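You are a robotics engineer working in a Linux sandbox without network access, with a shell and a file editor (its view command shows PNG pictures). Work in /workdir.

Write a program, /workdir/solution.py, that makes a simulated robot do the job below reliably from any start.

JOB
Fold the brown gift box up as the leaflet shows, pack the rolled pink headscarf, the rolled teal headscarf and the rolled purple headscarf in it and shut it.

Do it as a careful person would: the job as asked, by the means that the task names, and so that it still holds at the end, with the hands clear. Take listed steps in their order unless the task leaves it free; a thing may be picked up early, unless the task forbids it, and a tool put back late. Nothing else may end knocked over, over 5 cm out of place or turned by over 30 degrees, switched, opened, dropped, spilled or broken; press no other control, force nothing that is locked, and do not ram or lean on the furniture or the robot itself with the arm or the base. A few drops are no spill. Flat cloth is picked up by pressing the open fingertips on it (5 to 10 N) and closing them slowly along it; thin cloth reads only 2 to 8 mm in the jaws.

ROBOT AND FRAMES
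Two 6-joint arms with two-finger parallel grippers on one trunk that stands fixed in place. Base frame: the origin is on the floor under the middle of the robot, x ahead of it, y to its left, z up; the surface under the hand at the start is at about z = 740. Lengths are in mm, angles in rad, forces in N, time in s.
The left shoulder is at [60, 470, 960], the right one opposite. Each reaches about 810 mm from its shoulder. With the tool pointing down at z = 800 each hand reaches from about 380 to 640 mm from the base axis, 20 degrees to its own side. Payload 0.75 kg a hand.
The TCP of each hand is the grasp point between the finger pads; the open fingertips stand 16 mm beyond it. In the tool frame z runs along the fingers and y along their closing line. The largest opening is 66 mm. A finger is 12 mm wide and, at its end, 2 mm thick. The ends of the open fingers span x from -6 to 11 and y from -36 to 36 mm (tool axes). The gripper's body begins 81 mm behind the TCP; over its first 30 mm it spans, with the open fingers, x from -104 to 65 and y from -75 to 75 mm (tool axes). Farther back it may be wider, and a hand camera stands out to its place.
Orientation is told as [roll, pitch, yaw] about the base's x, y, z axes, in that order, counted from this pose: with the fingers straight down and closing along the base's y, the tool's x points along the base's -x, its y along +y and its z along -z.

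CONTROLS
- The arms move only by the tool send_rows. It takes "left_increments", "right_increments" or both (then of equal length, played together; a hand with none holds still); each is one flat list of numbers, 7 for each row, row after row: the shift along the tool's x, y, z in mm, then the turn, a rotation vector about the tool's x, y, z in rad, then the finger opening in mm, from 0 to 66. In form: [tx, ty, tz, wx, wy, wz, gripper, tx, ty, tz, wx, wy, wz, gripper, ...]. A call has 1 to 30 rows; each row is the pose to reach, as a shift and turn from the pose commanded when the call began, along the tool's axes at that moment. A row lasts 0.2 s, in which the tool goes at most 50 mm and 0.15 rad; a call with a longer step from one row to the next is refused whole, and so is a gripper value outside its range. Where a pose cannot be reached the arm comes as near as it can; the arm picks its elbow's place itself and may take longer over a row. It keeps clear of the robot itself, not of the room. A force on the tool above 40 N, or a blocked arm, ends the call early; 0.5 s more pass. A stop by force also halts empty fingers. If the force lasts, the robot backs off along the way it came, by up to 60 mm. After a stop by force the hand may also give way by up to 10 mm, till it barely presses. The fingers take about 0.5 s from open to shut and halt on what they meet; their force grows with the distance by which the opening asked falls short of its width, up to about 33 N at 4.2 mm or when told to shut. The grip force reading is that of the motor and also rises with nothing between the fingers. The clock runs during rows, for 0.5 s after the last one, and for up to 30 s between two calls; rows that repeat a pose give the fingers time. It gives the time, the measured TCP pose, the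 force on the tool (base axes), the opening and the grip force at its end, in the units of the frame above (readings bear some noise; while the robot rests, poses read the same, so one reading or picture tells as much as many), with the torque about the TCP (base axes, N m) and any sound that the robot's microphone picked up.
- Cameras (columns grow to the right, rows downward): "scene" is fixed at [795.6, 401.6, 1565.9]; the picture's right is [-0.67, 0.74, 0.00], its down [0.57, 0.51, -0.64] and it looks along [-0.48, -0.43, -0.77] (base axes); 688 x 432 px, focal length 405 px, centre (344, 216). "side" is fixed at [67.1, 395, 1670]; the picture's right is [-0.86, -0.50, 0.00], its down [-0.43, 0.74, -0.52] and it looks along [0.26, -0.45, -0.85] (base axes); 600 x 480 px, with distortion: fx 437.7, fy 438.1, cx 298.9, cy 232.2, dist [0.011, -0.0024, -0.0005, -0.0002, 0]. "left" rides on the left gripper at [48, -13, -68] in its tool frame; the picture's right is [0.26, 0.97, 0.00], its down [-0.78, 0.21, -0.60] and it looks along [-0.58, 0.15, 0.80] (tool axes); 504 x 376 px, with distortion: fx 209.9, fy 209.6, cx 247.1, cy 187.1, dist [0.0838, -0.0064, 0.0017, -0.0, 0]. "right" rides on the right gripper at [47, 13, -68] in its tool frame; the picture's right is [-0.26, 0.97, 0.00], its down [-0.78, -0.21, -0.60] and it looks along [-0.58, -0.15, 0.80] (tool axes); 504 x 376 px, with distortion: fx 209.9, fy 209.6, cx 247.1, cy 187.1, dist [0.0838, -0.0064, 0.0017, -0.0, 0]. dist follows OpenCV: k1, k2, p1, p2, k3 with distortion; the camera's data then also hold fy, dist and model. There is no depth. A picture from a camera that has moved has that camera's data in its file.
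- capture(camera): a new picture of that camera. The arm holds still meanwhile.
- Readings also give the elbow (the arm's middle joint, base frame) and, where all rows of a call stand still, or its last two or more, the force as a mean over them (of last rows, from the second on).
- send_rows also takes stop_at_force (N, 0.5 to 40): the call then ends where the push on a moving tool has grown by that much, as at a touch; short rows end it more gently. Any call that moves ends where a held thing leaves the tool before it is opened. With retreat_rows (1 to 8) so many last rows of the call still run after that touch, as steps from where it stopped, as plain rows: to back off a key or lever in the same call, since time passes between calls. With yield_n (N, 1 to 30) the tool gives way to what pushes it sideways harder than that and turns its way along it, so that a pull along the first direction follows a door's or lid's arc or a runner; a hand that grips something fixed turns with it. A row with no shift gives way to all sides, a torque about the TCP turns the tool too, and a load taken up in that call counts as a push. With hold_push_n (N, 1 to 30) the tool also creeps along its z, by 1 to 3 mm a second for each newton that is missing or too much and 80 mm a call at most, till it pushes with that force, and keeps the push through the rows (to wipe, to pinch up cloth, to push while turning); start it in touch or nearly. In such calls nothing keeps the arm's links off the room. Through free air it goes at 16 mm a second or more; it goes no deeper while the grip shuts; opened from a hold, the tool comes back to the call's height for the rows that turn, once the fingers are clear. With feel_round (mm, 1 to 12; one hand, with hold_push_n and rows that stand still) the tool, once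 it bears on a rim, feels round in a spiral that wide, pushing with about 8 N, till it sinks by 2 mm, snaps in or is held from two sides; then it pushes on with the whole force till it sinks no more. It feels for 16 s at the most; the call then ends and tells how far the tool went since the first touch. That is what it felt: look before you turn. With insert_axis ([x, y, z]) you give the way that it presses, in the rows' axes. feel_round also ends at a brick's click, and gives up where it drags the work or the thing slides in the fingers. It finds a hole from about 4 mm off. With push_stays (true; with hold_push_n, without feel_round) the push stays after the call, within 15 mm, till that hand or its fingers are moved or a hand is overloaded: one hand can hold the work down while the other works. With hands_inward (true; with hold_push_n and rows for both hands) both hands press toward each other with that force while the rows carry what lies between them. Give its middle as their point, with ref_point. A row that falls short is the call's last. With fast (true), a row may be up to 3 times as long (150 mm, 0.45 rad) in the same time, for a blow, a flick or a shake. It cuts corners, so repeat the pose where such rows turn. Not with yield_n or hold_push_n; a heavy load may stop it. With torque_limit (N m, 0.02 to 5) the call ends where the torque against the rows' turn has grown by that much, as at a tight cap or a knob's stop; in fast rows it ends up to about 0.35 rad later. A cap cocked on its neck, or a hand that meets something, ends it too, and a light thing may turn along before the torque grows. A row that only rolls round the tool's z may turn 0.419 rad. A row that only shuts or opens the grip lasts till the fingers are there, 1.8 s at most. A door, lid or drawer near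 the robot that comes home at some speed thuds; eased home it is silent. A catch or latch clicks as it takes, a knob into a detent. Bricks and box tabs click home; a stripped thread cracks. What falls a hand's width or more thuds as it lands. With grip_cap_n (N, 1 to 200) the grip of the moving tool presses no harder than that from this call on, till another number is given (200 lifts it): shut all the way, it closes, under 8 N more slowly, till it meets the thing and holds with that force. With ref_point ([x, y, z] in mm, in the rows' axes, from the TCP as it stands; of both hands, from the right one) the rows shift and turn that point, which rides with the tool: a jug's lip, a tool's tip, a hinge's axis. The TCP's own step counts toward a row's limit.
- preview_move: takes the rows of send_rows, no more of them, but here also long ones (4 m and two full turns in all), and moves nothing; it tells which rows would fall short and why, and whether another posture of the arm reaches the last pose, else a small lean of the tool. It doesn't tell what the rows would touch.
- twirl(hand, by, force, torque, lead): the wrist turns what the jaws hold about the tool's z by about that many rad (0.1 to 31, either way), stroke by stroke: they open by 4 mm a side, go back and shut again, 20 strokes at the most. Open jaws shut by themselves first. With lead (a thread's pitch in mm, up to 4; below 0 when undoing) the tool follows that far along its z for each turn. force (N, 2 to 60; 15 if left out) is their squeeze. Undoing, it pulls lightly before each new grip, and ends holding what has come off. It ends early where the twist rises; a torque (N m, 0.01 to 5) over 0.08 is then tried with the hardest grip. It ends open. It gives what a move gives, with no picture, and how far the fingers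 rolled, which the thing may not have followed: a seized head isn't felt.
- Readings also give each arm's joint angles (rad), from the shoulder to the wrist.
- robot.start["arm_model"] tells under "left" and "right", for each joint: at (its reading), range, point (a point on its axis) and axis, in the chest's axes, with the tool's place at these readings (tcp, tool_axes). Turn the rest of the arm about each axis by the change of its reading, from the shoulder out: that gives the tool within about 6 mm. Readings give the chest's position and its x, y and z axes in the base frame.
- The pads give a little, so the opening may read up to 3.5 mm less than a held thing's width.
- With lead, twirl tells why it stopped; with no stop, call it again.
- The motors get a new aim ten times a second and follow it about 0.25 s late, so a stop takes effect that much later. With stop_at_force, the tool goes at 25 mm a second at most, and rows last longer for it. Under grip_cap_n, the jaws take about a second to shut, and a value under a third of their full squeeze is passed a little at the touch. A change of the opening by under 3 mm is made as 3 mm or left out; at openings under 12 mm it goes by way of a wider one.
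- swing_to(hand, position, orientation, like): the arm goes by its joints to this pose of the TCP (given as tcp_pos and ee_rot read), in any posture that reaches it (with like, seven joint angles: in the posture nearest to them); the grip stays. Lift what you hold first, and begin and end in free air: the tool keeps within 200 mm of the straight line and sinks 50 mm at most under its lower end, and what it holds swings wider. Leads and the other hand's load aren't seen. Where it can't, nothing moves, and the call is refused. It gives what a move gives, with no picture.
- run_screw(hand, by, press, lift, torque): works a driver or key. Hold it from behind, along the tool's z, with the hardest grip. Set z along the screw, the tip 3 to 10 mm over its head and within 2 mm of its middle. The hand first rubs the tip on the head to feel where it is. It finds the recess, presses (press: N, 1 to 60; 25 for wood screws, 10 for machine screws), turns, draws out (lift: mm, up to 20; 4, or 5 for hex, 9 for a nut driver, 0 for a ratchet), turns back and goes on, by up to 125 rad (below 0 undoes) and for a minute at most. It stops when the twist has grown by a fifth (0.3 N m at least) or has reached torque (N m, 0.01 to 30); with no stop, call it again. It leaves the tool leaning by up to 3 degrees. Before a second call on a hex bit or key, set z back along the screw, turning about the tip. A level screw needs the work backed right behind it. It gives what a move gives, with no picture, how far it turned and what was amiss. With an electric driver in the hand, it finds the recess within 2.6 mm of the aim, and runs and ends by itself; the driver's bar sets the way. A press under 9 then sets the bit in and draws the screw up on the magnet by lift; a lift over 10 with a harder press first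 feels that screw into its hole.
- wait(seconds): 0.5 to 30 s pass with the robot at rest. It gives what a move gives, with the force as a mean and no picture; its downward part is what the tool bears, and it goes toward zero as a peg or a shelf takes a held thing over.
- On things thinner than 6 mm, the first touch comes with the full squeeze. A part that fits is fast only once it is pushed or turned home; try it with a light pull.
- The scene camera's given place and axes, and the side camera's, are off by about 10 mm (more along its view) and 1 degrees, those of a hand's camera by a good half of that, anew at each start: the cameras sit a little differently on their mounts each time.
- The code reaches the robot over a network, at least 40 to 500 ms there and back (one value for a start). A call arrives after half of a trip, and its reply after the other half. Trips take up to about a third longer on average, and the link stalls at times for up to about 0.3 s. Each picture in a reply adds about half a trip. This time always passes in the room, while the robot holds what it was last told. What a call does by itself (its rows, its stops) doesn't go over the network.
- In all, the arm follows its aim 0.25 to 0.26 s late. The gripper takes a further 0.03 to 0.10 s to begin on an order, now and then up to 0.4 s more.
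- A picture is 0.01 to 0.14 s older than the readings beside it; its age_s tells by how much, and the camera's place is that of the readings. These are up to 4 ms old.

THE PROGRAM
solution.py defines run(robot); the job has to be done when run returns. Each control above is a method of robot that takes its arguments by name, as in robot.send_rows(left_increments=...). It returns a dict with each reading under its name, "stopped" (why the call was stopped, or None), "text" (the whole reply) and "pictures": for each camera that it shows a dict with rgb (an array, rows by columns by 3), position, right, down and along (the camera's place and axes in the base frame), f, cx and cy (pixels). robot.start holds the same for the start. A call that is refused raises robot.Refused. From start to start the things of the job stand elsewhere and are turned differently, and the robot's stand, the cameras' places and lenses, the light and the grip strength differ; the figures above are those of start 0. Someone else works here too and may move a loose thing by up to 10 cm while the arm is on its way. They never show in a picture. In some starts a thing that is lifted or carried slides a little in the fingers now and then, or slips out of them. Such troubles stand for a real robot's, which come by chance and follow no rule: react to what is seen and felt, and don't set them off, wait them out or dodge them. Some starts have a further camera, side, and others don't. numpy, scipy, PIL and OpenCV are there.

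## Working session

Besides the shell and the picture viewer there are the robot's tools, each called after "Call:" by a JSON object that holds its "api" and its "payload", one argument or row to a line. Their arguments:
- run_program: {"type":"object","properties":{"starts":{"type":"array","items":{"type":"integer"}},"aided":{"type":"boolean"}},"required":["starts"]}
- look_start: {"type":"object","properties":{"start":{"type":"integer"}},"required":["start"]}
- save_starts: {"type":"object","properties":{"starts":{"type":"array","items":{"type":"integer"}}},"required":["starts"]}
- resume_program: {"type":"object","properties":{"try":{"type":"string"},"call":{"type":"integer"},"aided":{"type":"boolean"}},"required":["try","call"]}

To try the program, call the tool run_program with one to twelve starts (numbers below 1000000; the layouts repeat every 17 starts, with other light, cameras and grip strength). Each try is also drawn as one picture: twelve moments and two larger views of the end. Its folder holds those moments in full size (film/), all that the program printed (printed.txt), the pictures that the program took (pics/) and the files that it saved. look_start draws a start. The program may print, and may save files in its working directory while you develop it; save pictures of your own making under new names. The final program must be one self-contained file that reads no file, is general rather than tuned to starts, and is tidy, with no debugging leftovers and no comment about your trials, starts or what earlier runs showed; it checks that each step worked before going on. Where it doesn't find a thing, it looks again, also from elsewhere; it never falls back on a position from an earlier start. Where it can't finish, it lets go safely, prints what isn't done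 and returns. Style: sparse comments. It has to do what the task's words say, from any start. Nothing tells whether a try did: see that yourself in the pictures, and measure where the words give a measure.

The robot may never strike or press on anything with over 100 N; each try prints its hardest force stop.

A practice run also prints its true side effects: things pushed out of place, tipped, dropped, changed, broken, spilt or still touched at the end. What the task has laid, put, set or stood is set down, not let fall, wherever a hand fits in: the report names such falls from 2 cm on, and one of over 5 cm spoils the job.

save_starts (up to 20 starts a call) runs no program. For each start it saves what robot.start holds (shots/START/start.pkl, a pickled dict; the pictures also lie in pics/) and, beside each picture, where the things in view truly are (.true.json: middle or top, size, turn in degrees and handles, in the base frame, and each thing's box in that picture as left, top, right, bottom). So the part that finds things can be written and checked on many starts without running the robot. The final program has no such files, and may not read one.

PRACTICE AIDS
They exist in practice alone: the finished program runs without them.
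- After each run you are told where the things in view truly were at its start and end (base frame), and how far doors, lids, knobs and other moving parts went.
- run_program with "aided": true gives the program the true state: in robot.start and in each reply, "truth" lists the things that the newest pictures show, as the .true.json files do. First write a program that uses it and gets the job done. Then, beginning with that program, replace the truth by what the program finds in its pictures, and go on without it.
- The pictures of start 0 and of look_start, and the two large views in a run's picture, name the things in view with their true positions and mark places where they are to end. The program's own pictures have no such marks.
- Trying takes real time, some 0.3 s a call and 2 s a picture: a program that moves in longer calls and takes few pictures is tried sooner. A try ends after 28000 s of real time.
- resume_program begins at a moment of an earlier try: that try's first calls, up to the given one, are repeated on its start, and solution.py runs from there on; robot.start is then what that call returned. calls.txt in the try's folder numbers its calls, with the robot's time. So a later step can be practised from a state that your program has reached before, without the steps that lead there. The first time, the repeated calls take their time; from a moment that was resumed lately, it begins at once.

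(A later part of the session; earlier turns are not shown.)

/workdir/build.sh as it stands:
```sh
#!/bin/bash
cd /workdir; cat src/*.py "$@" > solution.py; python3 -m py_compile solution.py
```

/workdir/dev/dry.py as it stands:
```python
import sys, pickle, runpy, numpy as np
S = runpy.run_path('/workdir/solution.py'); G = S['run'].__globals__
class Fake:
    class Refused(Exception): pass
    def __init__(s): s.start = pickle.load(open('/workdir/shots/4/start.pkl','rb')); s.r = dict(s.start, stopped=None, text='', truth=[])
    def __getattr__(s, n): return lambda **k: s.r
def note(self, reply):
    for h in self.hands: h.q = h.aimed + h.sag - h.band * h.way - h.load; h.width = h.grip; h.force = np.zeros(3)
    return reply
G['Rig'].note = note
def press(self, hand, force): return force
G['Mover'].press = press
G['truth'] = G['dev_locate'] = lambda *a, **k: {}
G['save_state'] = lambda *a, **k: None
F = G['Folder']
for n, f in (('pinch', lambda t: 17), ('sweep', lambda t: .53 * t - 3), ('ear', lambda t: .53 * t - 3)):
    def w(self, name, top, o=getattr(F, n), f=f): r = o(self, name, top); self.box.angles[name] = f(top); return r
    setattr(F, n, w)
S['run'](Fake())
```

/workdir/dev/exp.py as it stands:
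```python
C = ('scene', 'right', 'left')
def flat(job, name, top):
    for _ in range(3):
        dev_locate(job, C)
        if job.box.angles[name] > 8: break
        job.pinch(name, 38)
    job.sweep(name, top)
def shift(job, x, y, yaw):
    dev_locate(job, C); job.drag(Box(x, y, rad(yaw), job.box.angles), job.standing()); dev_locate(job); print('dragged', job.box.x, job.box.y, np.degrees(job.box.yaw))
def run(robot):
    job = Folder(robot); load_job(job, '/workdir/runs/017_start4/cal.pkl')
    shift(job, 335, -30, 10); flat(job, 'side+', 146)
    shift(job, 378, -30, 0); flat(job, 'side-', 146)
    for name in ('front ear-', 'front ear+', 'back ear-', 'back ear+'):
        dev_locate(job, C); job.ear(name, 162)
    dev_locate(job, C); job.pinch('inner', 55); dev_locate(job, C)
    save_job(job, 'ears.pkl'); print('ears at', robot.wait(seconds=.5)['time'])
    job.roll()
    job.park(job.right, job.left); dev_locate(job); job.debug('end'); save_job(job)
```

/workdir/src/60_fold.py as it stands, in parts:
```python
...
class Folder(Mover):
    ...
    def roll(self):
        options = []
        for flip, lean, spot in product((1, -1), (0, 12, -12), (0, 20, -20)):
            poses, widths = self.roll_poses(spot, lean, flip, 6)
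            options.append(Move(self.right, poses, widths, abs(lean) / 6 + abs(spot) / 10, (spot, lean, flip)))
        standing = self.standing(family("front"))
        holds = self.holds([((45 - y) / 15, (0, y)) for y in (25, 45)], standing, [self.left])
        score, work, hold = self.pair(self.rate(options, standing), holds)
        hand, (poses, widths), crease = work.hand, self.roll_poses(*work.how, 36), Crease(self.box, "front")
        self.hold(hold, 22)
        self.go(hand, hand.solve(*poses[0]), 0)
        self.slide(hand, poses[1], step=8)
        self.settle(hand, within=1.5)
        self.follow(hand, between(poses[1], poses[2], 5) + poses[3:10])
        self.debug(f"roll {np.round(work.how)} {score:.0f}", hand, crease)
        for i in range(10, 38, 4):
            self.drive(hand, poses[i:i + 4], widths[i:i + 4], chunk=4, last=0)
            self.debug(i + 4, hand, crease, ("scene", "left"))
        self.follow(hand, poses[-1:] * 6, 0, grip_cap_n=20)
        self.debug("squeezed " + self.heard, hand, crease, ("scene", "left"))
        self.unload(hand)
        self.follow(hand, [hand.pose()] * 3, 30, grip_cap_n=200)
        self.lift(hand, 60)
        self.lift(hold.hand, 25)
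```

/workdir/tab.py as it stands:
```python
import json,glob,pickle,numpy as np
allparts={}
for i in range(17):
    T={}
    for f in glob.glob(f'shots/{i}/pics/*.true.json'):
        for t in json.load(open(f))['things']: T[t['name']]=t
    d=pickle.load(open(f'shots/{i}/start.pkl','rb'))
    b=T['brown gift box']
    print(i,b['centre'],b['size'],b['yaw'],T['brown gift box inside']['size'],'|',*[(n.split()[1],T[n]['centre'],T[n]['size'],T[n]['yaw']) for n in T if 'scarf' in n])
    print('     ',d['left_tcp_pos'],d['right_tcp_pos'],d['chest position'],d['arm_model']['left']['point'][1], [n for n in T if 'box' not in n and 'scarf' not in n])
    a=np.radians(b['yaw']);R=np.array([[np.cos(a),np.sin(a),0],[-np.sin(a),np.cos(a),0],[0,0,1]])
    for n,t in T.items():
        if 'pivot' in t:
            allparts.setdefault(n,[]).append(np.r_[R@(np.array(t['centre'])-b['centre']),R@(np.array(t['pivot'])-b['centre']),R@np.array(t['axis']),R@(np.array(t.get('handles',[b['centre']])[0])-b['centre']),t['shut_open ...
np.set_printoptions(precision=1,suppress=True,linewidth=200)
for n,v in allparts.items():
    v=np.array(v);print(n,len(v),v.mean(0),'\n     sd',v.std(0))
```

```bash
cd /workdir && sed -i 's/self.debug(i + 4, /self.debug(str(i + 4), /' src/60_fold.py && ./build.sh dev/dbg.py dev/exp.py && time python3 dev/dry.py; python3 tab.py; ls runs; ls shots/0 shots/0/pics; cat shots/0/pics/*scene.true.json | head -80
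```

```text
dragged 335 -30 10.0
pinch side+ left [-41. -12.   1.] 22 tips [-10.5 -61.5 -10.1 -61.3] w0.0 F[0. 0. 0.] None None  {}
sweep side+ left [-41. -28.  -1.  20.] 18 tips [-46.1  50.2  17.9  32.4] w66.0 F[0. 0. 0.] None None  {}
top tips [-94.4  34.4 -29.   22.9] w66.0 F[0. 0. 0.] None None  {}
dragged 378 -30 0.0
pinch side- right [0. 0. 1.] 15 tips [ 23.3 -37.5  23.7 -37.3] w0.0 F[0. 0. 0.] None None  {}
sweep side- right [-41. -15.   1.   0.] -1 tips [-46.5  32.4  19.9  32.4] w66.0 F[0. 0. 0.] None None  {}
top tips [-95.4  22.9 -29.   22.9] w66.0 F[0. 0. 0.] None None  {}
ear front ear- right 11 w7.0 F[0. 0. 0.] None None  {}
top w0.0 F[0. 0. 0.] None None  {}
ear front ear+ right 7 w7.0 F[0. 0. 0.] None None  {}
top w0.0 F[0. 0. 0.] None None  {}
ear back ear- left 10 w7.0 F[0. 0. 0.] None None  {}
top w0.0 F[0. 0. 0.] None None  {}
ear back ear+ left 11 w7.0 F[0. 0. 0.] None None  {}
top w0.0 F[0. 0. 0.] None None  {}
pinch inner right [ 0.  0. -1.] 15 tips [ 19.  -25.8  19.3 -25.5] w0.0 F[0. 0. 0.] None None  {}
ears at 0.0
roll [ 0  0 -1] 12 tips [57.8 62.6 58.2 62.3] w0.0 F[0. 0. 0.] None None  {}
14 tips [31.5 77.  35.6 74.7] w4.3 F[0. 0. 0.] None None  {}
18 tips [ 1.8 79.5 27.5 71.2] w26.5 F[0. 0. 0.] None None  {}
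22 tips [-23.8  70.5  32.2  63.6] w56.0 F[0. 0. 0.] None None  {}
26 tips [-40.6  53.6  15.8  53.6] w55.9 F[0. 0. 0.] None None  {}
30 tips [-35.9  36.4   9.9  36.4] w45.4 F[0. 0. 0.] None None  {}
34 tips [-23.9  23.    1.6  23. ] w25.0 F[0. 0. 0.] None None  {}
38 tips [-8.3 16.5  2.1 16.5] w10.0 F[0. 0. 0.] None None  {}
squeezed  tips [-3.3 16.5 -2.9 16.5] w0.0 F[0. 0. 0.] None None  {}
end None None  {}
0 [334.0, -100.0, 741.0] [193.0, 143.0, 3.0] -28.0 [166.0, 106.0] | ('pink', [261.0, 216.0, 752.0], [42.0, 100.0, 25.0], -75.0) ('teal', [259.0, -351.0, 752.0], [42.0, 100.0, 25.0], -34.0) ('purple', [251.0, -489.0, 752.0], [42.0, 100.0, 25.0], -32.0)
      [283.6, -45.9, 940.2] [345.8, -420.3, 1010.0] [0.0, -0.0, 959.9] [60.0, 470.0, 0.0] []
1 [429.0, -18.0, 741.0] [193.0, 143.0, 3.0] 26.0 [166.0, 106.0] | ('pink', [577.0, 264.0, 752.0], [42.0, 100.0, 25.0], -117.0) ('teal', [471.0, -277.0, 752.0], [42.0, 100.0, 25.0], -117.0) ('purple', [470.0, -380.0, 752.0], [42.0, 100.0, 25.0], -72.0)
      [344.0, 80.4, 1023.3] [347.0, -231.9, 1010.7] [0.1, 0.0, 960.0] [60.0, 470.0, 0.0] []
2 [367.0, -38.0, 741.0] [193.0, 143.0, 3.0] 21.0 [166.0, 106.0] | ('pink', [448.0, 391.0, 752.0], [42.0, 100.0, 25.0], 31.0) ('teal', [455.0, -275.0, 752.0], [42.0, 100.0, 25.0], -55.0) ('purple', [302.0, -424.0, 752.0], [42.0, 100.0, 25.0], 71.0)
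      [344.4, 78.6, 1020.9] [345.2, -235.7, 1068.0] [-0.2, 0.1, 960.0] [60.0, 470.0, 0.0] []
3 [420.0, -2.0, 741.0] [193.0, 143.0, 3.0] -22.0 [166.0, 106.0] | ('pink', [492.0, 395.0, 752.0], [42.0, 100.0, 25.0], -177.0) ('teal', [320.0, -252.0, 752.0], [42.0, 100.0, 25.0], -74.0) ('purple', [427.0, -358.0, 752.0], [42.0, 100.0, 25.0], -20.0)
      [276.0, 87.4, 1069.2] [305.6, -178.2, 1061.5] [-0.0, -0.2, 960.1] [60.0, 470.0, 0.0] []
4 [401.0, -42.0, 741.0] [193.0, 143.0, 3.0] 0.0 [166.0, 106.0] | ('pink', [529.0, 325.0, 752.0], [42.0, 100.0, 25.0], 117.0) ('teal', [333.0, -296.0, 752.0], [42.0, 100.0, 25.0], -114.0) ('purple', [509.0, -291.0, 752.0], [42.0, 100.0, 25.0], -111.0)
      [279.4, 76.0, 1058.4] [345.6, -235.2, 1067.9] [-0.1, -0.1, 960.2] [60.0, 470.0, 0.0] []
5 [417.0, 102.0, 741.0] [193.0, 143.0, 3.0] -23.0 [166.0, 106.0] | ('pink', [274.0, 485.0, 752.0], [42.0, 100.0, 25.0], -68.0) ('teal', [419.0, -175.0, 752.0], [42.0, 100.0, 25.0], -46.0) ('purple', [298.0, -226.0, 752.0], [42.0, 100.0, 25.0], -46.0)
      [414.0, 294.2, 973.7] [338.9, -96.8, 993.3] [-0.1, -0.2, 959.8] [60.0, 470.0, 0.0] []
6 [347.0, -21.0, 741.0] [193.0, 143.0, 3.0] 36.0 [166.0, 106.0] | ('pink', [308.0, 334.0, 752.0], [42.0, 100.0, 25.0], -133.0) ('teal', [433.0, -248.0, 752.0], [42.0, 100.0, 25.0], -76.0) ('purple', [351.0, -356.0, 752.0], [42.0, 100.0, 25.0], -145.0)
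      [285.6, 45.5, 1044.9] [380.6, -246.4, 972.8] [-0.0, -0.0, 960.1] [60.0, 470.0, 0.0] []
7 [351.0, 27.0, 741.0] [193.0, 143.0, 3.0] -31.0 [166.0, 106.0] | ('pink', [354.0, 343.0, 752.0], [42.0, 100.0, 25.0], -96.0) ('teal', [464.0, -186.0, 752.0], [42.0, 100.0, 25.0], 139.0) ('purple', [253.0, -278.0, 752.0], [42.0, 100.0, 25.0], 71.0)
      [383.1, 164.1, 974.9] [377.7, -176.3, 983.1] [-0.0, -0.0, 959.7] [60.0, 470.0, 0.0] []
8 [288.0, -111.0, 741.0] [193.0, 143.0, 3.0] -29.0 [166.0, 106.0] | ('pink', [334.0, 419.0, 752.0], [42.0, 100.0, 25.0], 166.0) ('teal', [235.0, -334.0, 752.0], [42.0, 100.0, 25.0], 39.0) ('purple', [270.0, -491.0, 752.0], [42.0, 100.0, 25.0], 50.0)
      [352.8, 15.3, 1003.5] [367.5, -344.3, 990.9] [0.0, 0.0, 959.9] [60.0, 470.0, 0.0] []
9 [306.0, -66.0, 741.0] [193.0, 143.0, 3.0] -7.0 [166.0, 106.0] | ('pink', [235.0, 313.0, 752.0], [42.0, 100.0, 25.0], -174.0) ('teal', [362.0, -500.0, 752.0], [42.0, 100.0, 25.0], 115.0) ('purple', [225.0, -301.0, 752.0], [42.0, 100.0, 25.0], -6.0)
      [287.6, -17.1, 994.3] [385.6, -405.3, 1010.2] [0.0, -0.0, 960.0] [60.0, 470.0, 0.0] []
10 [331.0, 49.0, 741.0] [193.0, 143.0, 3.0] 14.0 [166.0, 106.0] | ('pink', [363.0, 502.0, 752.0], [42.0, 100.0, 25.0], 67.0) ('teal', [625.0, -135.0, 752.0], [42.0, 100.0, 25.0], 173.0) ('purple', [479.0, -248.0, 752.0], [42.0, 100.0, 25.0], 9.0)
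      [364.4, 204.9, 1029.7] [336.1, -105.1, 1033.0] [0.0, -0.0, 959.8] [60.0, 470.0, 0.0] []
11 [353.0, -73.0, 741.0] [193.0, 143.0, 3.0] 16.0 [166.0, 106.0] | ('pink', [255.0, 379.0, 752.0], [42.0, 100.0, 25.0], -149.0) ('teal', [381.0, -370.0, 752.0], [42.0, 100.0, 25.0], -35.0) ('purple', [311.0, -492.0, 752.0], [42.0, 100.0, 25.0], -83.0)
      [288.7, 2.5, 1054.5] [302.9, -330.8, 1000.2] [0.1, -0.1, 960.0] [60.0, 470.0, 0.0] []
12 [310.0, 6.0, 741.0] [193.0, 143.0, 3.0] 4.0 [166.0, 106.0] | ('pink', [338.0, 391.0, 752.0], [42.0, 100.0, 25.0], 83.0) ('teal', [415.0, -241.0, 752.0], [42.0, 100.0, 25.0], -125.0) ('purple', [325.0, -401.0, 752.0], [42.0, 100.0, 25.0], 40.0)
      [342.0, 87.2, 979.2] [353.9, -222.4, 1050.5] [0.1, 0.1, 960.0] [60.0, 470.0, 0.0] ['leaflet']
13 [267.0, -99.0, 741.0] [193.0, 143.0, 3.0] -49.0 [166.0, 106.0] | ('pink', [332.0, 211.0, 752.0], [42.0, 100.0, 25.0], -49.0) ('teal', [486.0, -410.0, 752.0], [42.0, 100.0, 25.0], 170.0) ('purple', [355.0, -387.0, 752.0], [42.0, 100.0, 25.0], -119.0)
      [288.1, -13.1, 984.8] [329.8, -433.2, 1052.1] [0.1, -0.1, 960.0] [60.0, 470.0, 0.0] []
14 [248.0, -14.0, 741.0] [193.0, 143.0, 3.0] -10.0 [166.0, 106.0] | ('pink', [344.0, 351.0, 752.0], [42.0, 100.0, 25.0], 117.0) ('teal', [341.0, -264.0, 752.0], [42.0, 100.0, 25.0], 95.0) ('purple', [259.0, -446.0, 752.0], [42.0, 100.0, 25.0], 130.0)
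      [350.3, 42.0, 1002.7] [392.7, -307.9, 1015.6] [-0.1, 0.2, 960.1] [60.0, 470.0, 0.0] ['leaflet']
15 [388.0, -32.0, 741.0] [193.0, 143.0, 3.0] -6.0 [166.0, 106.0] | ('pink', [487.0, 393.0, 752.0], [42.0, 100.0, 25.0], -19.0) ('teal', [522.0, -273.0, 752.0], [42.0, 100.0, 25.0], -21.0) ('purple', [415.0, -414.0, 752.0], [42.0, 100.0, 25.0], -150.0)
      [347.3, 62.0, 1028.3] [406.7, -260.4, 970.7] [-0.0, 0.1, 960.0] [60.0, 470.0, 0.0] []
16 [422.0, -76.0, 741.0] [193.0, 143.0, 3.0] -13.0 [166.0, 106.0] | ('pink', [343.0, 285.0, 752.0], [42.0, 100.0, 25.0], 63.0) ('teal', [344.0, -321.0, 752.0], [42.0, 100.0, 25.0], 107.0) ('purple', [413.0, -450.0, 752.0], [42.0, 100.0, 25.0], -77.0)
      [349.8, 50.3, 1012.6] [432.4, -401.9, 1072.0] [0.2, 0.1, 960.1] [60.0, 470.0, 0.0] []
brown gift box left side 14 [-120.6    0.2    0.   -96.2    0.2    0.     0.     1.     0.     0.     0.     0.    90.     0. ] 
     sd [0.4 0.8 0.  0.4 0.7 0.  0.  0.  0.  0.  0.  0.  0.  0. ]
brown gift box left back ear 16 [-120.1   95.3    0.  -121.    68.3    0.     1.    -0.     0.  -110.5  115.9    0.    90.     0. ] 
     sd [0.6 0.7 0.  0.5 0.8 0.  0.  0.  0.  0.6 0.7 0.  0.  0. ]
brown gift box back wall 17 [ 0.3 95.8  0.   0.2 71.7  0.   1.  -0.   0.   0.   0.   0.  90.   0. ] 
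     sd [0.6 0.5 0.  0.5 0.5 0.  0.  0.  0.  0.  0.  0.  0.  0. ]
brown gift box left front ear 13 [-120.5  -97.2    0.  -121.3  -68.     0.    -1.     0.     0.  -110.9 -120.     0.    90.     0. ] 
     sd [0.7 0.8 0.  0.5 0.8 0.  0.  0.  0.  0.8 0.8 0.  0.  0. ]
brown gift box front wall 15 [ -0.  -95.6   0.   -0.  -71.7   0.   -1.    0.    0.    0.    0.    0.   90.    0. ] 
     sd [0.7 0.4 0.  0.5 0.5 0.  0.  0.  0.  0.  0.  0.  0.  0. ]
brown gift box wall top 14 [  -0.2 -123.1    0.    -0.2 -119.5    0.    -1.     0.     0.     0.     0.     0.    90.     0. ] 
     sd [0.5 0.3 0.  0.5 0.5 0.  0.  0.  0.  0.  0.  0.  0.  0. ]
brown gift box inner wall 13 [  -0.  -150.     0.    -0.1 -126.3    0.    -1.     0.     0.    -0.2 -165.5    0.    90.     0. ] 
     sd [0.8 0.5 0.  0.7 0.4 0.  0.  0.  0.  0.9 0.5 0.  0.  0. ]
brown gift box left lid wing 15 [-109.6  189.5    0.   -91.7  186.6    0.     0.     1.     0.  -123.7  200.7    0.    90.     0. ] 
     sd [1.1 0.7 0.  1.  0.8 0.  0.  0.  0.  1.  0.9 0.  0.  0. ]
brown gift box lid 17 [  0.2 186.2   0.    0.4 119.7   0.    1.   -0.    0.    0.    0.    0.   90.    0. ] 
     sd [1.1 0.5 0.  0.7 0.5 0.  0.  0.  0.  0.  0.  0.  0.  0. ]
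brown gift box right side 10 [120.8  -0.1   0.   96.6  -0.    0.   -0.   -1.    0.    0.    0.    0.   90.    0. ] 
     sd [0.2 0.7 0.  0.5 0.6 0.  0.  0.  0.  0.  0.  0.  0.  0. ]
brown gift box right back ear 13 [120.7  95.    0.  121.5  67.9   0.    1.   -0.    0.  116.5 115.6   0.   90.    0. ] 
     sd [0.6 0.8 0.  0.6 0.7 0.  0.  0.  0.  0.6 0.8 0.  0.  0. ]
brown gift box lid flap 9 [ -0.2 272.5   0.   -0.1 252.7   0.    1.    0.    0.   -0.3 284.8   0.   90.    0. ] 
     sd [1.1 0.3 0.  1.1 0.5 0.  0.  0.  0.  1.2 0.4 0.  0.  0. ]
brown gift box right lid wing 10 [110.2 189.3   0.   92.3 186.3   0.   -0.   -1.    0.  124.2 200.2   0.   90.    0. ] 
     sd [0.9 0.7 0.  0.8 0.6 0.  0.  0.  0.  1.1 0.9 0.  0.  0. ]
brown gift box right front ear 9 [ 120.6  -97.4    0.   121.3  -68.3    0.    -1.     0.     0.   116.1 -120.3    0.    90.     0. ] 
     sd [0.4 0.6 0.  0.3 0.6 0.  0.  0.  0.  0.4 0.4 0.  0.  0. ]
002_start4
003_start12
004_start4
005_start4
006_start4
007_start4
008_start4
009_start16
009_start4
010_start4
011_start4
012_start4
013_start4
014_start4
015_start4
016_start4
017_start4
018_start4
019_start4
020_start4
shots/0:
pics
start.pkl

shots/0/pics:
000_left.json
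000_left.png
000_left.true.json
000_right.json
000_right.png
000_right.true.json
000_scene.json
000_scene.png
000_scene.true.json
000_side.json
000_side.png
000_side.true.json
{"time_s": 0.0, "things": [{"name": "brown gift box", "centre": [334.0, -100.0, 741.0], "size": [193.0, 143.0, 3.0], "yaw": -28.0, "tilt": 0, "foot_top_z": [740.0, 743.0], "box": [272, 193, 357, 251]}, {"name": "rolled pink headscarf", "centre": [261.0, 216.0, 752.0], "size": [42.0, 100.0, 25.0], "yaw": -75.0, "tilt": 0, "foot_top_z": [740.0, 765.0], "box": [414, 251, 444, 290]}, {"name": "brown gift box inside", "top": [335.0, -98.0, 743.0], "size": [166.0, 106.0], "yaw": -28.0}, {"name": "rolled teal headscarf", "centre": [259.0, -351.0, 752.0], "size": [42.0, 100.0, 25.0], "yaw": -34.0, "tilt": 0, "foot_top_z": [740.0, 765.0], "box": [263, 146, 281, 174]}, {"name": "rolled purple headscarf", "centre": [251.0, -489.0, 752.0], "size": [42.0, 100.0, 25.0], "yaw": -32.0, "tilt": 0, "foot_top_z": [740.0, 765.0], "box": [236, 126, 254, 151]}, {"name": "brown gift box left side", "centre": [228.0, -42.0, 741.0], "moves": "turns", "axis": [0.48, 0.88, 0.0], "pivot": [250.0, -54.0, 741.0], "now": 0.0, "shut_open": [90.0, 0.0], "box": [340, 190, 374, 231]}, {"name": "brown gift box left back ear", "centre": [274.0, 41.0, 741.0], "handles": [[292.0, 55.0, 741.0]], "moves": "turns", "axis": [0.88, -0.48, 0.0], "pivot": [260.0, 18.0, 741.0], "now": 0.0, "shut_open": [90.0, 0.0], "box": [359, 226, 379, 247]}, {"name": "brown gift box back wall", "centre": [380.0, -16.0, 741.0], "moves": "turns", "axis": [0.88, -0.48, 0.0], "pivot": [369.0, -37.0, 741.0], "now": -0.0, "shut_open": [90.0, 0.0], "box": [285, 231, 364, 267]}, {"name": "brown gift box left front ear", "centre": [182.0, -128.0, 741.0], "handles": [[180.0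, -152.0, 741.0]], "moves": "turns", "axis": [-0.88, 0.48, 0.0], "pivot": [195.0, -102.0, 741.0], "now": -0.0, "shut_open": [90.0, 0.0], "box": [335, 177, 355, 194]}, {"name": "brown gift box front wall", "centre": [289.0, -184.0, 741.0], "moves": "turns", "axis": [-0.88, 0.48, 0.0], "pivot": [300.0, -163.0, 741.0], "now": -0.0, "shut_open": [90.0, 0.0], "box": [268, 182, 340, 210]}, {"name": "brown gift box wall top", "centre": [276.0, -208.0, 741.0], "moves": "turns", "axis": [-0.88, 0.48, 0.0], "pivot": [277.0, -205.0, 741.0], "now": -0.0, "shut_open": [90.0, 0.0], "box": [269, 180, 333, 197]}, {"name": "brown gift box inner wall", "centre": [263.0, -232.0, 741.0], "handles": [[255.0, -245.0, 741.0]], "moves": "turns", "axis": [-0.88, 0.48, 0.0], "pivot": [274.0, -211.0, 741.0], "now": -0.0, "shut_open": [90.0, 0.0], "box": [266, 170, 332, 195]}, {"name": "brown gift box left lid wing", "centre": [328.0, 119.0, 741.0], "handles": [[321.0, 136.0, 741.0]], "moves": "turns", "axis": [0.48, 0.88, 0.0], "pivot": [343.0, 108.0, 741.0], "now": 0.0, "shut_open": [90.0, 0.0], "box": [364, 248, 395, 288]}, {"name": "brown gift box lid", "centre": [423.0, 64.0, 741.0], "moves": "turns", "axis": [0.88, -0.48, 0.0], "pivot": [392.0, 5.0, 741.0], "now": -0.0, "shut_open": [90.0, 0.0], "box": [291, 246, 384, 314]}, {"name": "brown gift box right side", "centre": [441.0, -157.0, 741.0], "moves": "turns", "axis": [-0.48, -0.88, 0.0], "pivot": [419.0, -146.0, 741.0], "now": 0.0, "shut_open": [90.0, 0.0], "box": [255, 211, 285, 256]}, {"name": "brown gift box right back ear", "centre": [486.0, -73.0, 741.0], "handles": [[492.0, -53.0, 741.0]], "moves": "turns", "axis": [0.88, -0.48, 0.0], "pivot": [474.0, -98.0, 741.0], "now": 0.0, "shut_open": [90.0, 0.0], "box": [267, 251, 289, 272]}]}
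real	0m11.420s
user	0m10.095s
sys	0m0.270s
```

View /workdir/start0/pics/000_scene.png

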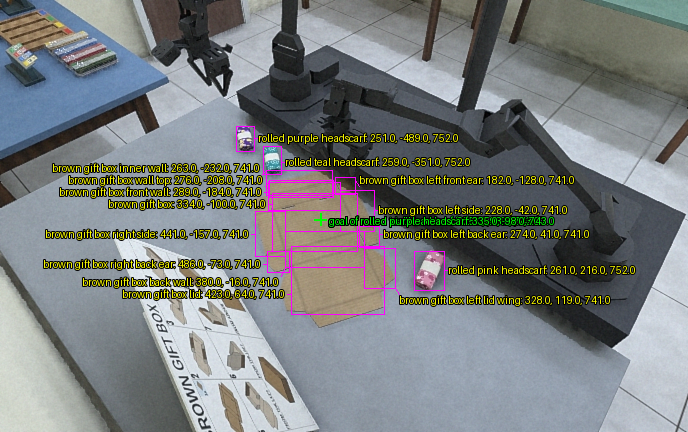

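View /workdir/start0/pics/000_side.png

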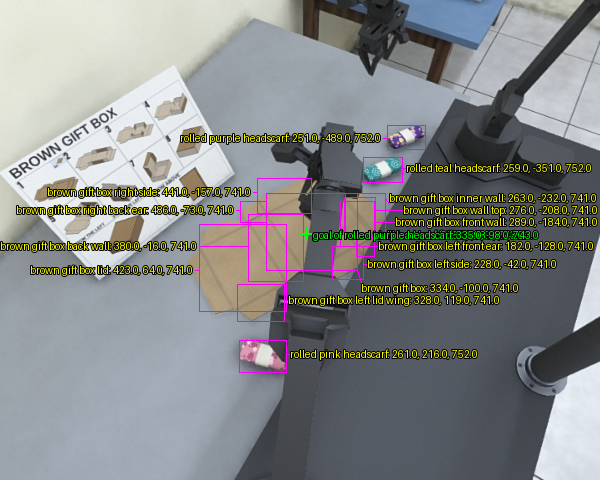

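Call:
{"api": "resume_program", "payload": {
  "try": "017_start4",
  "call": 25,
  "aided": true
}}

```text
start 4: the program crashed; ended at 285 s after 211 calls; force stops 5, the hardest at 53 N; side effects: none; picture: runs/021_start4/film.png
truly, at the start (base frame, mm): brown gift box middle [401.0, -42.0, 741.0], turned 0.0 degrees; rolled pink headscarf middle [529.0, 325.0, 752.0], turned 117.0 degrees; brown gift box inside top [401.0, -40.0, 743.0], turned 0.0 degrees; rolled teal headscarf middle [333.0, -296.0, 752.0], turned -114.0 degrees; rolled purple headscarf middle [509.0, -291.0, 752.0], turned -111.0 degrees; brown gift box left back ear middle [280.0, 53.0, 741.0], turned to 0.0 degrees (shut 90.0, open 0.0); brown gift box left lid wing middle [290.0, 147.0, 741.0], turned to 0.0 degrees (shut 90.0, open 0.0); brown gift box inner wall middle [401.0, -192.0, 741.0], turned to -0.0 degrees (shut 90.0, open 0.0); brown gift box wall top middle [401.0, -165.0, 741.0], turned to -0.0 degrees (shut 90.0, open 0.0); brown gift box left side middle [280.0, -42.0, 741.0], turned to 0.0 degrees (shut 90.0, open 0.0); brown gift box front wall middle [401.0, -137.0, 741.0], turned to -0.0 degrees (shut 90.0, open 0.0); brown gift box back wall middle [401.0, 54.0, 741.0], turned to -0.0 degrees (shut 90.0, open 0.0); brown gift box left front ear middle [281.0, -139.0, 741.0], turned to -0.0 degrees (shut 90.0, open 0.0); brown gift box lid middle [400.0, 145.0, 741.0], turned to -0.0 degrees (shut 90.0, open 0.0); brown gift box lid flap middle [400.0, 231.0, 741.0], turned to 0.0 degrees (shut 90.0, open 0.0); brown gift box right front ear middle [522.0, -139.0, 741.0], turned to -0.0 degrees (shut 90.0, open 0.0)
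truly, at the end (base frame, mm): brown gift box middle [381.0, -18.0, 742.0], turned 4.0 degrees; rolled pink headscarf middle [529.0, 325.0, 752.0], turned 117.0 degrees; brown gift box inside top [381.0, -17.0, 743.0], turned 4.0 degrees; rolled teal headscarf middle [333.0, -296.0, 752.0], turned -114.0 degrees; rolled purple headscarf middle [509.0, -291.0, 752.0], turned -111.0 degrees; brown gift box left side middle [262.0, -27.0, 748.0], turned to 15.2 degrees (shut 90.0, open 0.0); brown gift box left front ear middle [269.0, -124.0, 748.0], turned to 0.1 degrees (shut 90.0, open 0.0); brown gift box right side middle [501.0, -9.0, 743.0], turned to 3.4 degrees (shut 90.0, open 0.0); brown gift box back wall middle [374.0, 77.0, 742.0], turned to 0.0 degrees (shut 90.0, open 0.0); brown gift box front wall middle [388.0, -114.0, 742.0], turned to 0.0 degrees (shut 90.0, open 0.0); brown gift box right back ear middle [494.0, 86.0, 743.0], turned to 0.0 degrees (shut 90.0, open 0.0); brown gift box wall top middle [390.0, -141.0, 742.0], turned to -0.0 degrees (shut 90.0, open 0.0); brown gift box inner wall middle [392.0, -168.0, 742.0], turned to -0.0 degrees (shut 90.0, open 0.0); brown gift box left back ear middle [255.0, 68.0, 748.0], turned to 0.1 degrees (shut 90.0, open 0.0); brown gift box right front ear middle [509.0, -107.0, 743.0], turned to 0.0 degrees (shut 90.0, open 0.0); brown gift box lid middle [367.0, 167.0, 742.0], turned to -0.0 degrees (shut 90.0, open 0.0)
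truly, parts that move: brown gift box left back ear turns from 90 (shut) to 0 (open) degrees: 0 at the start, 0 to 0.1 on the way, 0.1 at the end; brown gift box left lid wing turns from 90 (shut) to 0 (open) degrees: 0 at the start, 0 to 0.1 on the way, 0.1 at the end; brown gift box inner wall turns from 90 (shut) to 0 (open) degrees: -0 at the start, -0 to -0 on the way, -0 at the end; brown gift box wall top turns from 90 (shut) to 0 (open) degrees: -0 at the start, -0 to -0 on the way, -0 at the end; brown gift box left side turns from 90 (shut) to 0 (open) degrees: 0 at the start, 0 to 39.5 on the way, 15.2 at the end; brown gift box front wall turns from 90 (shut) to 0 (open) degrees: -0 at the start, -0 to -0 on the way, 0 at the end; brown gift box back wall turns from 90 (shut) to 0 (open) degrees: -0 at the start, -0 to -0 on the way, 0 at the end; brown gift box left front ear turns from 90 (shut) to 0 (open) degrees: -0 at the start, -0 to 0.1 on the way, 0.1 at the end
 at 42 N']
  TROUBLE ["right hand out of reach, approached as far as the arm can: row 1 (row 1: the arm would meet the robot's body; short by 35.0 mm and 0.07 rad)", 'stops so far: 1, the hardest at 42 N']
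  TROUBLE ["right hand out of reach, approached as far as the arm can: row 1 (row 1: the arm would meet the robot's body; short by 37.0 mm and 0.087 rad)", 'stops so far: 1, the hardest at 42 N']
  TROUBLE ['stops so far: 2, the hardest at 50 N', 'stopped in row 4 (right hand): the force on the tool passed its limit at 50 N (the readings are from after the stop); the commanded pose is now the me']
  TROUBLE ['stops so far: 3, the hardest at 50 N', 'stopped in row 4 (right hand): the force on the tool passed its limit at 45 N (the readings are from after the stop); the commanded pose is now the me']
pinch side- right [-41. -12.  -1.] 8 tips [12.1  3.9 25.2  7.5] w13.2 F[1.1 1.2 4.2] [365.0, -28.0, 742.0] 2.0  {}
  TROUBLE ['stops so far: 4, the hardest at 53 N', 'stopped in row 3 (right hand): the force on the tool passed its limit at 53 N (the readings are from after the stop); the commanded pose is now the me']
pinch side- right [-41. -12.  -1.] 20 tips [-13.5   4.   37.5  32. ] w57.7 F[-0.1 -0.2 20.7] [375.0, -20.0, 741.0] 3.0  {'side-': 39.5}
  TROUBLE ['stops so far: 5, the hardest at 53 N', 'stopped in row 4 (right hand): the force on the tool passed its limit at 40 N (the readings are from after the stop); the commanded pose is now the me']
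sweep side- right [-41. -28.  -1.   0.] 13 tips [-13.6   4.   52.7   4.5] w65.8 F[ 1.3  0.5 -0.1] [375.0, -20.0, 741.0] 3.0  {'side-': 14.2}
top tips [-96.1  24.1 -29.9  23.9] w65.8 F[-0.9 -0.6 -0.8] [381.0, -18.0, 742.0] 4.0  {'side-': 15.2}
Traceback (most recent call last):
  File "solution.py", line 1105, in run
    dev_locate(job, C); job.ear(name, 162)
                        ~~~~~~~^^^^^^^^^^^
  File "solution.py", line 935, in ear
    score, work, hold = self.pair(works, self.forks(side, [(0, 5 * away), (3, 20 * away)], self.standing(family(side))))
                        ~~~~~~~~~^^^^^^^^^^^^^^^^^^^^^^^^^^^^^^^^^^^^^^^^^^^^^^^^^^^^^^^^^^^^^^^^^^^^^^^^^^^^^^^^^^^^^^^
  File "solution.py", line 698, in pair
    raise Failed("no room for both hands")
<run_path>.Failed: no room for both hands
```

```bash
cd /workdir && cut -c1-330 runs/021_start4/printed.txt | head -50; ls runs/021_start4 runs/021_start4/pics | head -80
```

```text
dragged 346.23746622483617 -34.451852009229626 7.064273449277285
pinch side+ right [41. 12.  1.] 22 tips [-5.8  3.7 10.7 12.2] w18.2 F[-4.7  0.5 14.6] [345.0, -31.0, 741.0] 8.0  {}
pinch side+ right [41. 12.  1.] 22 tips [-5.   2.9  6.8  9.1] w12.9 F[-3.1 -1.4 15.8] [348.0, -32.0, 741.0] 8.0  {}
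pinch side+ right [41. 12.  1.] 22 tips [-7.9  4.2 14.3 15.7] w24.6 F[-3.1  0.9 12.9] [348.0, -34.0, 741.0] 7.0  {'side+': 1.7}
sweep side+ left [-41. -28.  -1.  10.] 16 tips [-33.4  36.5  32.4  26.4] w66.1 F[ 3.9 -4.1 -2.1] [344.0, -35.0, 741.0] 7.0  {'side+': 3.4}
top tips [-94.9  28.1 -28.6  22.5] w66.1 F[-0.6  1.  -0.1] [344.0, -35.0, 741.0] 7.0  {}
dragged 376.837468703609 -32.05185248928606 1.9444013061352428
pinch side- right [-41. -12.   1.] 15 tips [-3.9  5.  18.9 17.4] w25.5 F[ 0.9  0.7 11.7] [362.0, -34.0, 741.0] 2.0  {}
  TROUBLE ["right hand out of reach, approached as far as the arm can: row 1 (row 1: the arm would meet the robot's body; short by 9.0 mm and 0.017 rad)", 'stops so far: 1, the hardest at 42 N', "stopped in row 2 (right hand): the force on the tool passed its limit at 42 N (the readings are from after the stop) (hand on the robo
  TROUBLE ["right hand out of reach, approached as far as the arm can: row 1 (row 1: the arm would meet the robot's body; short by 29.0 mm and 0.07 rad)", 'stops so far: 1, the hardest at 42 N']
  TROUBLE ["right hand out of reach, approached as far as the arm can: row 1 (row 1: the arm would meet the robot's body; short by 25.0 mm and 0.052 rad)", 'stops so far: 1, the hardest at 42 N']
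  TROUBLE ["right hand out of reach, approached as far as the arm can: row 1 (row 1: the arm would meet the robot's body; short by 35.0 mm and 0.07 rad)", 'stops so far: 1, the hardest at 42 N']
  TROUBLE ["right hand out of reach, approached as far as the arm can: row 1 (row 1: the arm would meet the robot's body; short by 37.0 mm and 0.087 rad)", 'stops so far: 1, the hardest at 42 N']
  TROUBLE ['stops so far: 2, the hardest at 50 N', 'stopped in row 4 (right hand): the force on the tool passed its limit at 50 N (the readings are from after the stop); the commanded pose is now the me']
  TROUBLE ['stops so far: 3, the hardest at 50 N', 'stopped in row 4 (right hand): the force on the tool passed its limit at 45 N (the readings are from after the stop); the commanded pose is now the me']
pinch side- right [-41. -12.  -1.] 8 tips [12.1  3.9 25.2  7.5] w13.2 F[1.1 1.2 4.2] [365.0, -28.0, 742.0] 2.0  {}
  TROUBLE ['stops so far: 4, the hardest at 53 N', 'stopped in row 3 (right hand): the force on the tool passed its limit at 53 N (the readings are from after the stop); the commanded pose is now the me']
pinch side- right [-41. -12.  -1.] 20 tips [-13.5   4.   37.5  32. ] w57.7 F[-0.1 -0.2 20.7] [375.0, -20.0, 741.0] 3.0  {'side-': 39.5}
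  TROUBLE ['stops so far: 5, the hardest at 53 N', 'stopped in row 4 (right hand): the force on the tool passed its limit at 40 N (the readings are from after the stop); the commanded pose is now the me']
sweep side- right [-41. -28.  -1.   0.] 13 tips [-13.6   4.   52.7   4.5] w65.8 F[ 1.3  0.5 -0.1] [375.0, -20.0, 741.0] 3.0  {'side-': 14.2}
top tips [-96.1  24.1 -29.9  23.9] w65.8 F[-0.9 -0.6 -0.8] [381.0, -18.0, 742.0] 4.0  {'side-': 15.2}
Traceback (most recent call last):
  File "solution.py", line 1105, in run
    dev_locate(job, C); job.ear(name, 162)
                        ~~~~~~~^^^^^^^^^^^
  File "solution.py", line 935, in ear
    score, work, hold = self.pair(works, self.forks(side, [(0, 5 * away), (3, 20 * away)], self.standing(family(side))))
                        ~~~~~~~~~^^^^^^^^^^^^^^^^^^^^^^^^^^^^^^^^^^^^^^^^^^^^^^^^^^^^^^^^^^^^^^^^^^^^^^^^^^^^^^^^^^^^^^^
  File "solution.py", line 698, in pair
    raise Failed("no room for both hands")
<run_path>.Failed: no room for both hands
runs/021_start4:
calls.txt
film
film.png
pics
printed.txt
solution.py

runs/021_start4/pics:
034_scene.json
034_scene.png
035_right.json
035_right.png
036_left.json
036_left.png
059_scene.json
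059_scene.png
060_scene.json
060_scene.png
061_right.json
061_right.png
062_left.json
062_left.png
078_right.json
078_right.png
082_scene.json
082_scene.png
083_right.json
083_right.png
084_left.json
084_left.png
102_right.json
102_right.png
106_scene.json
106_scene.png
107_right.json
107_right.png
108_left.json
108_left.png
122_right.json
122_right.png
138_left.json
138_left.png
146_left.json
146_left.png
153_scene.json
153_scene.png
154_right.json
154_right.png
155_left.json
155_left.png
177_scene.json
177_scene.png
178_scene.json
178_scene.png
179_right.json
179_right.png
180_left.json
180_left.png
194_right.json
194_right.png
198_scene.json
198_scene.png
199_right.json
199_right.png
200_left.json
200_left.png
216_right.json
216_right.png
220_scene.json
220_scene.png
221_right.json
221_right.png
222_left.json
222_left.png
236_right.json
236_right.png
252_right.json
252_right.png
260_right.json
```

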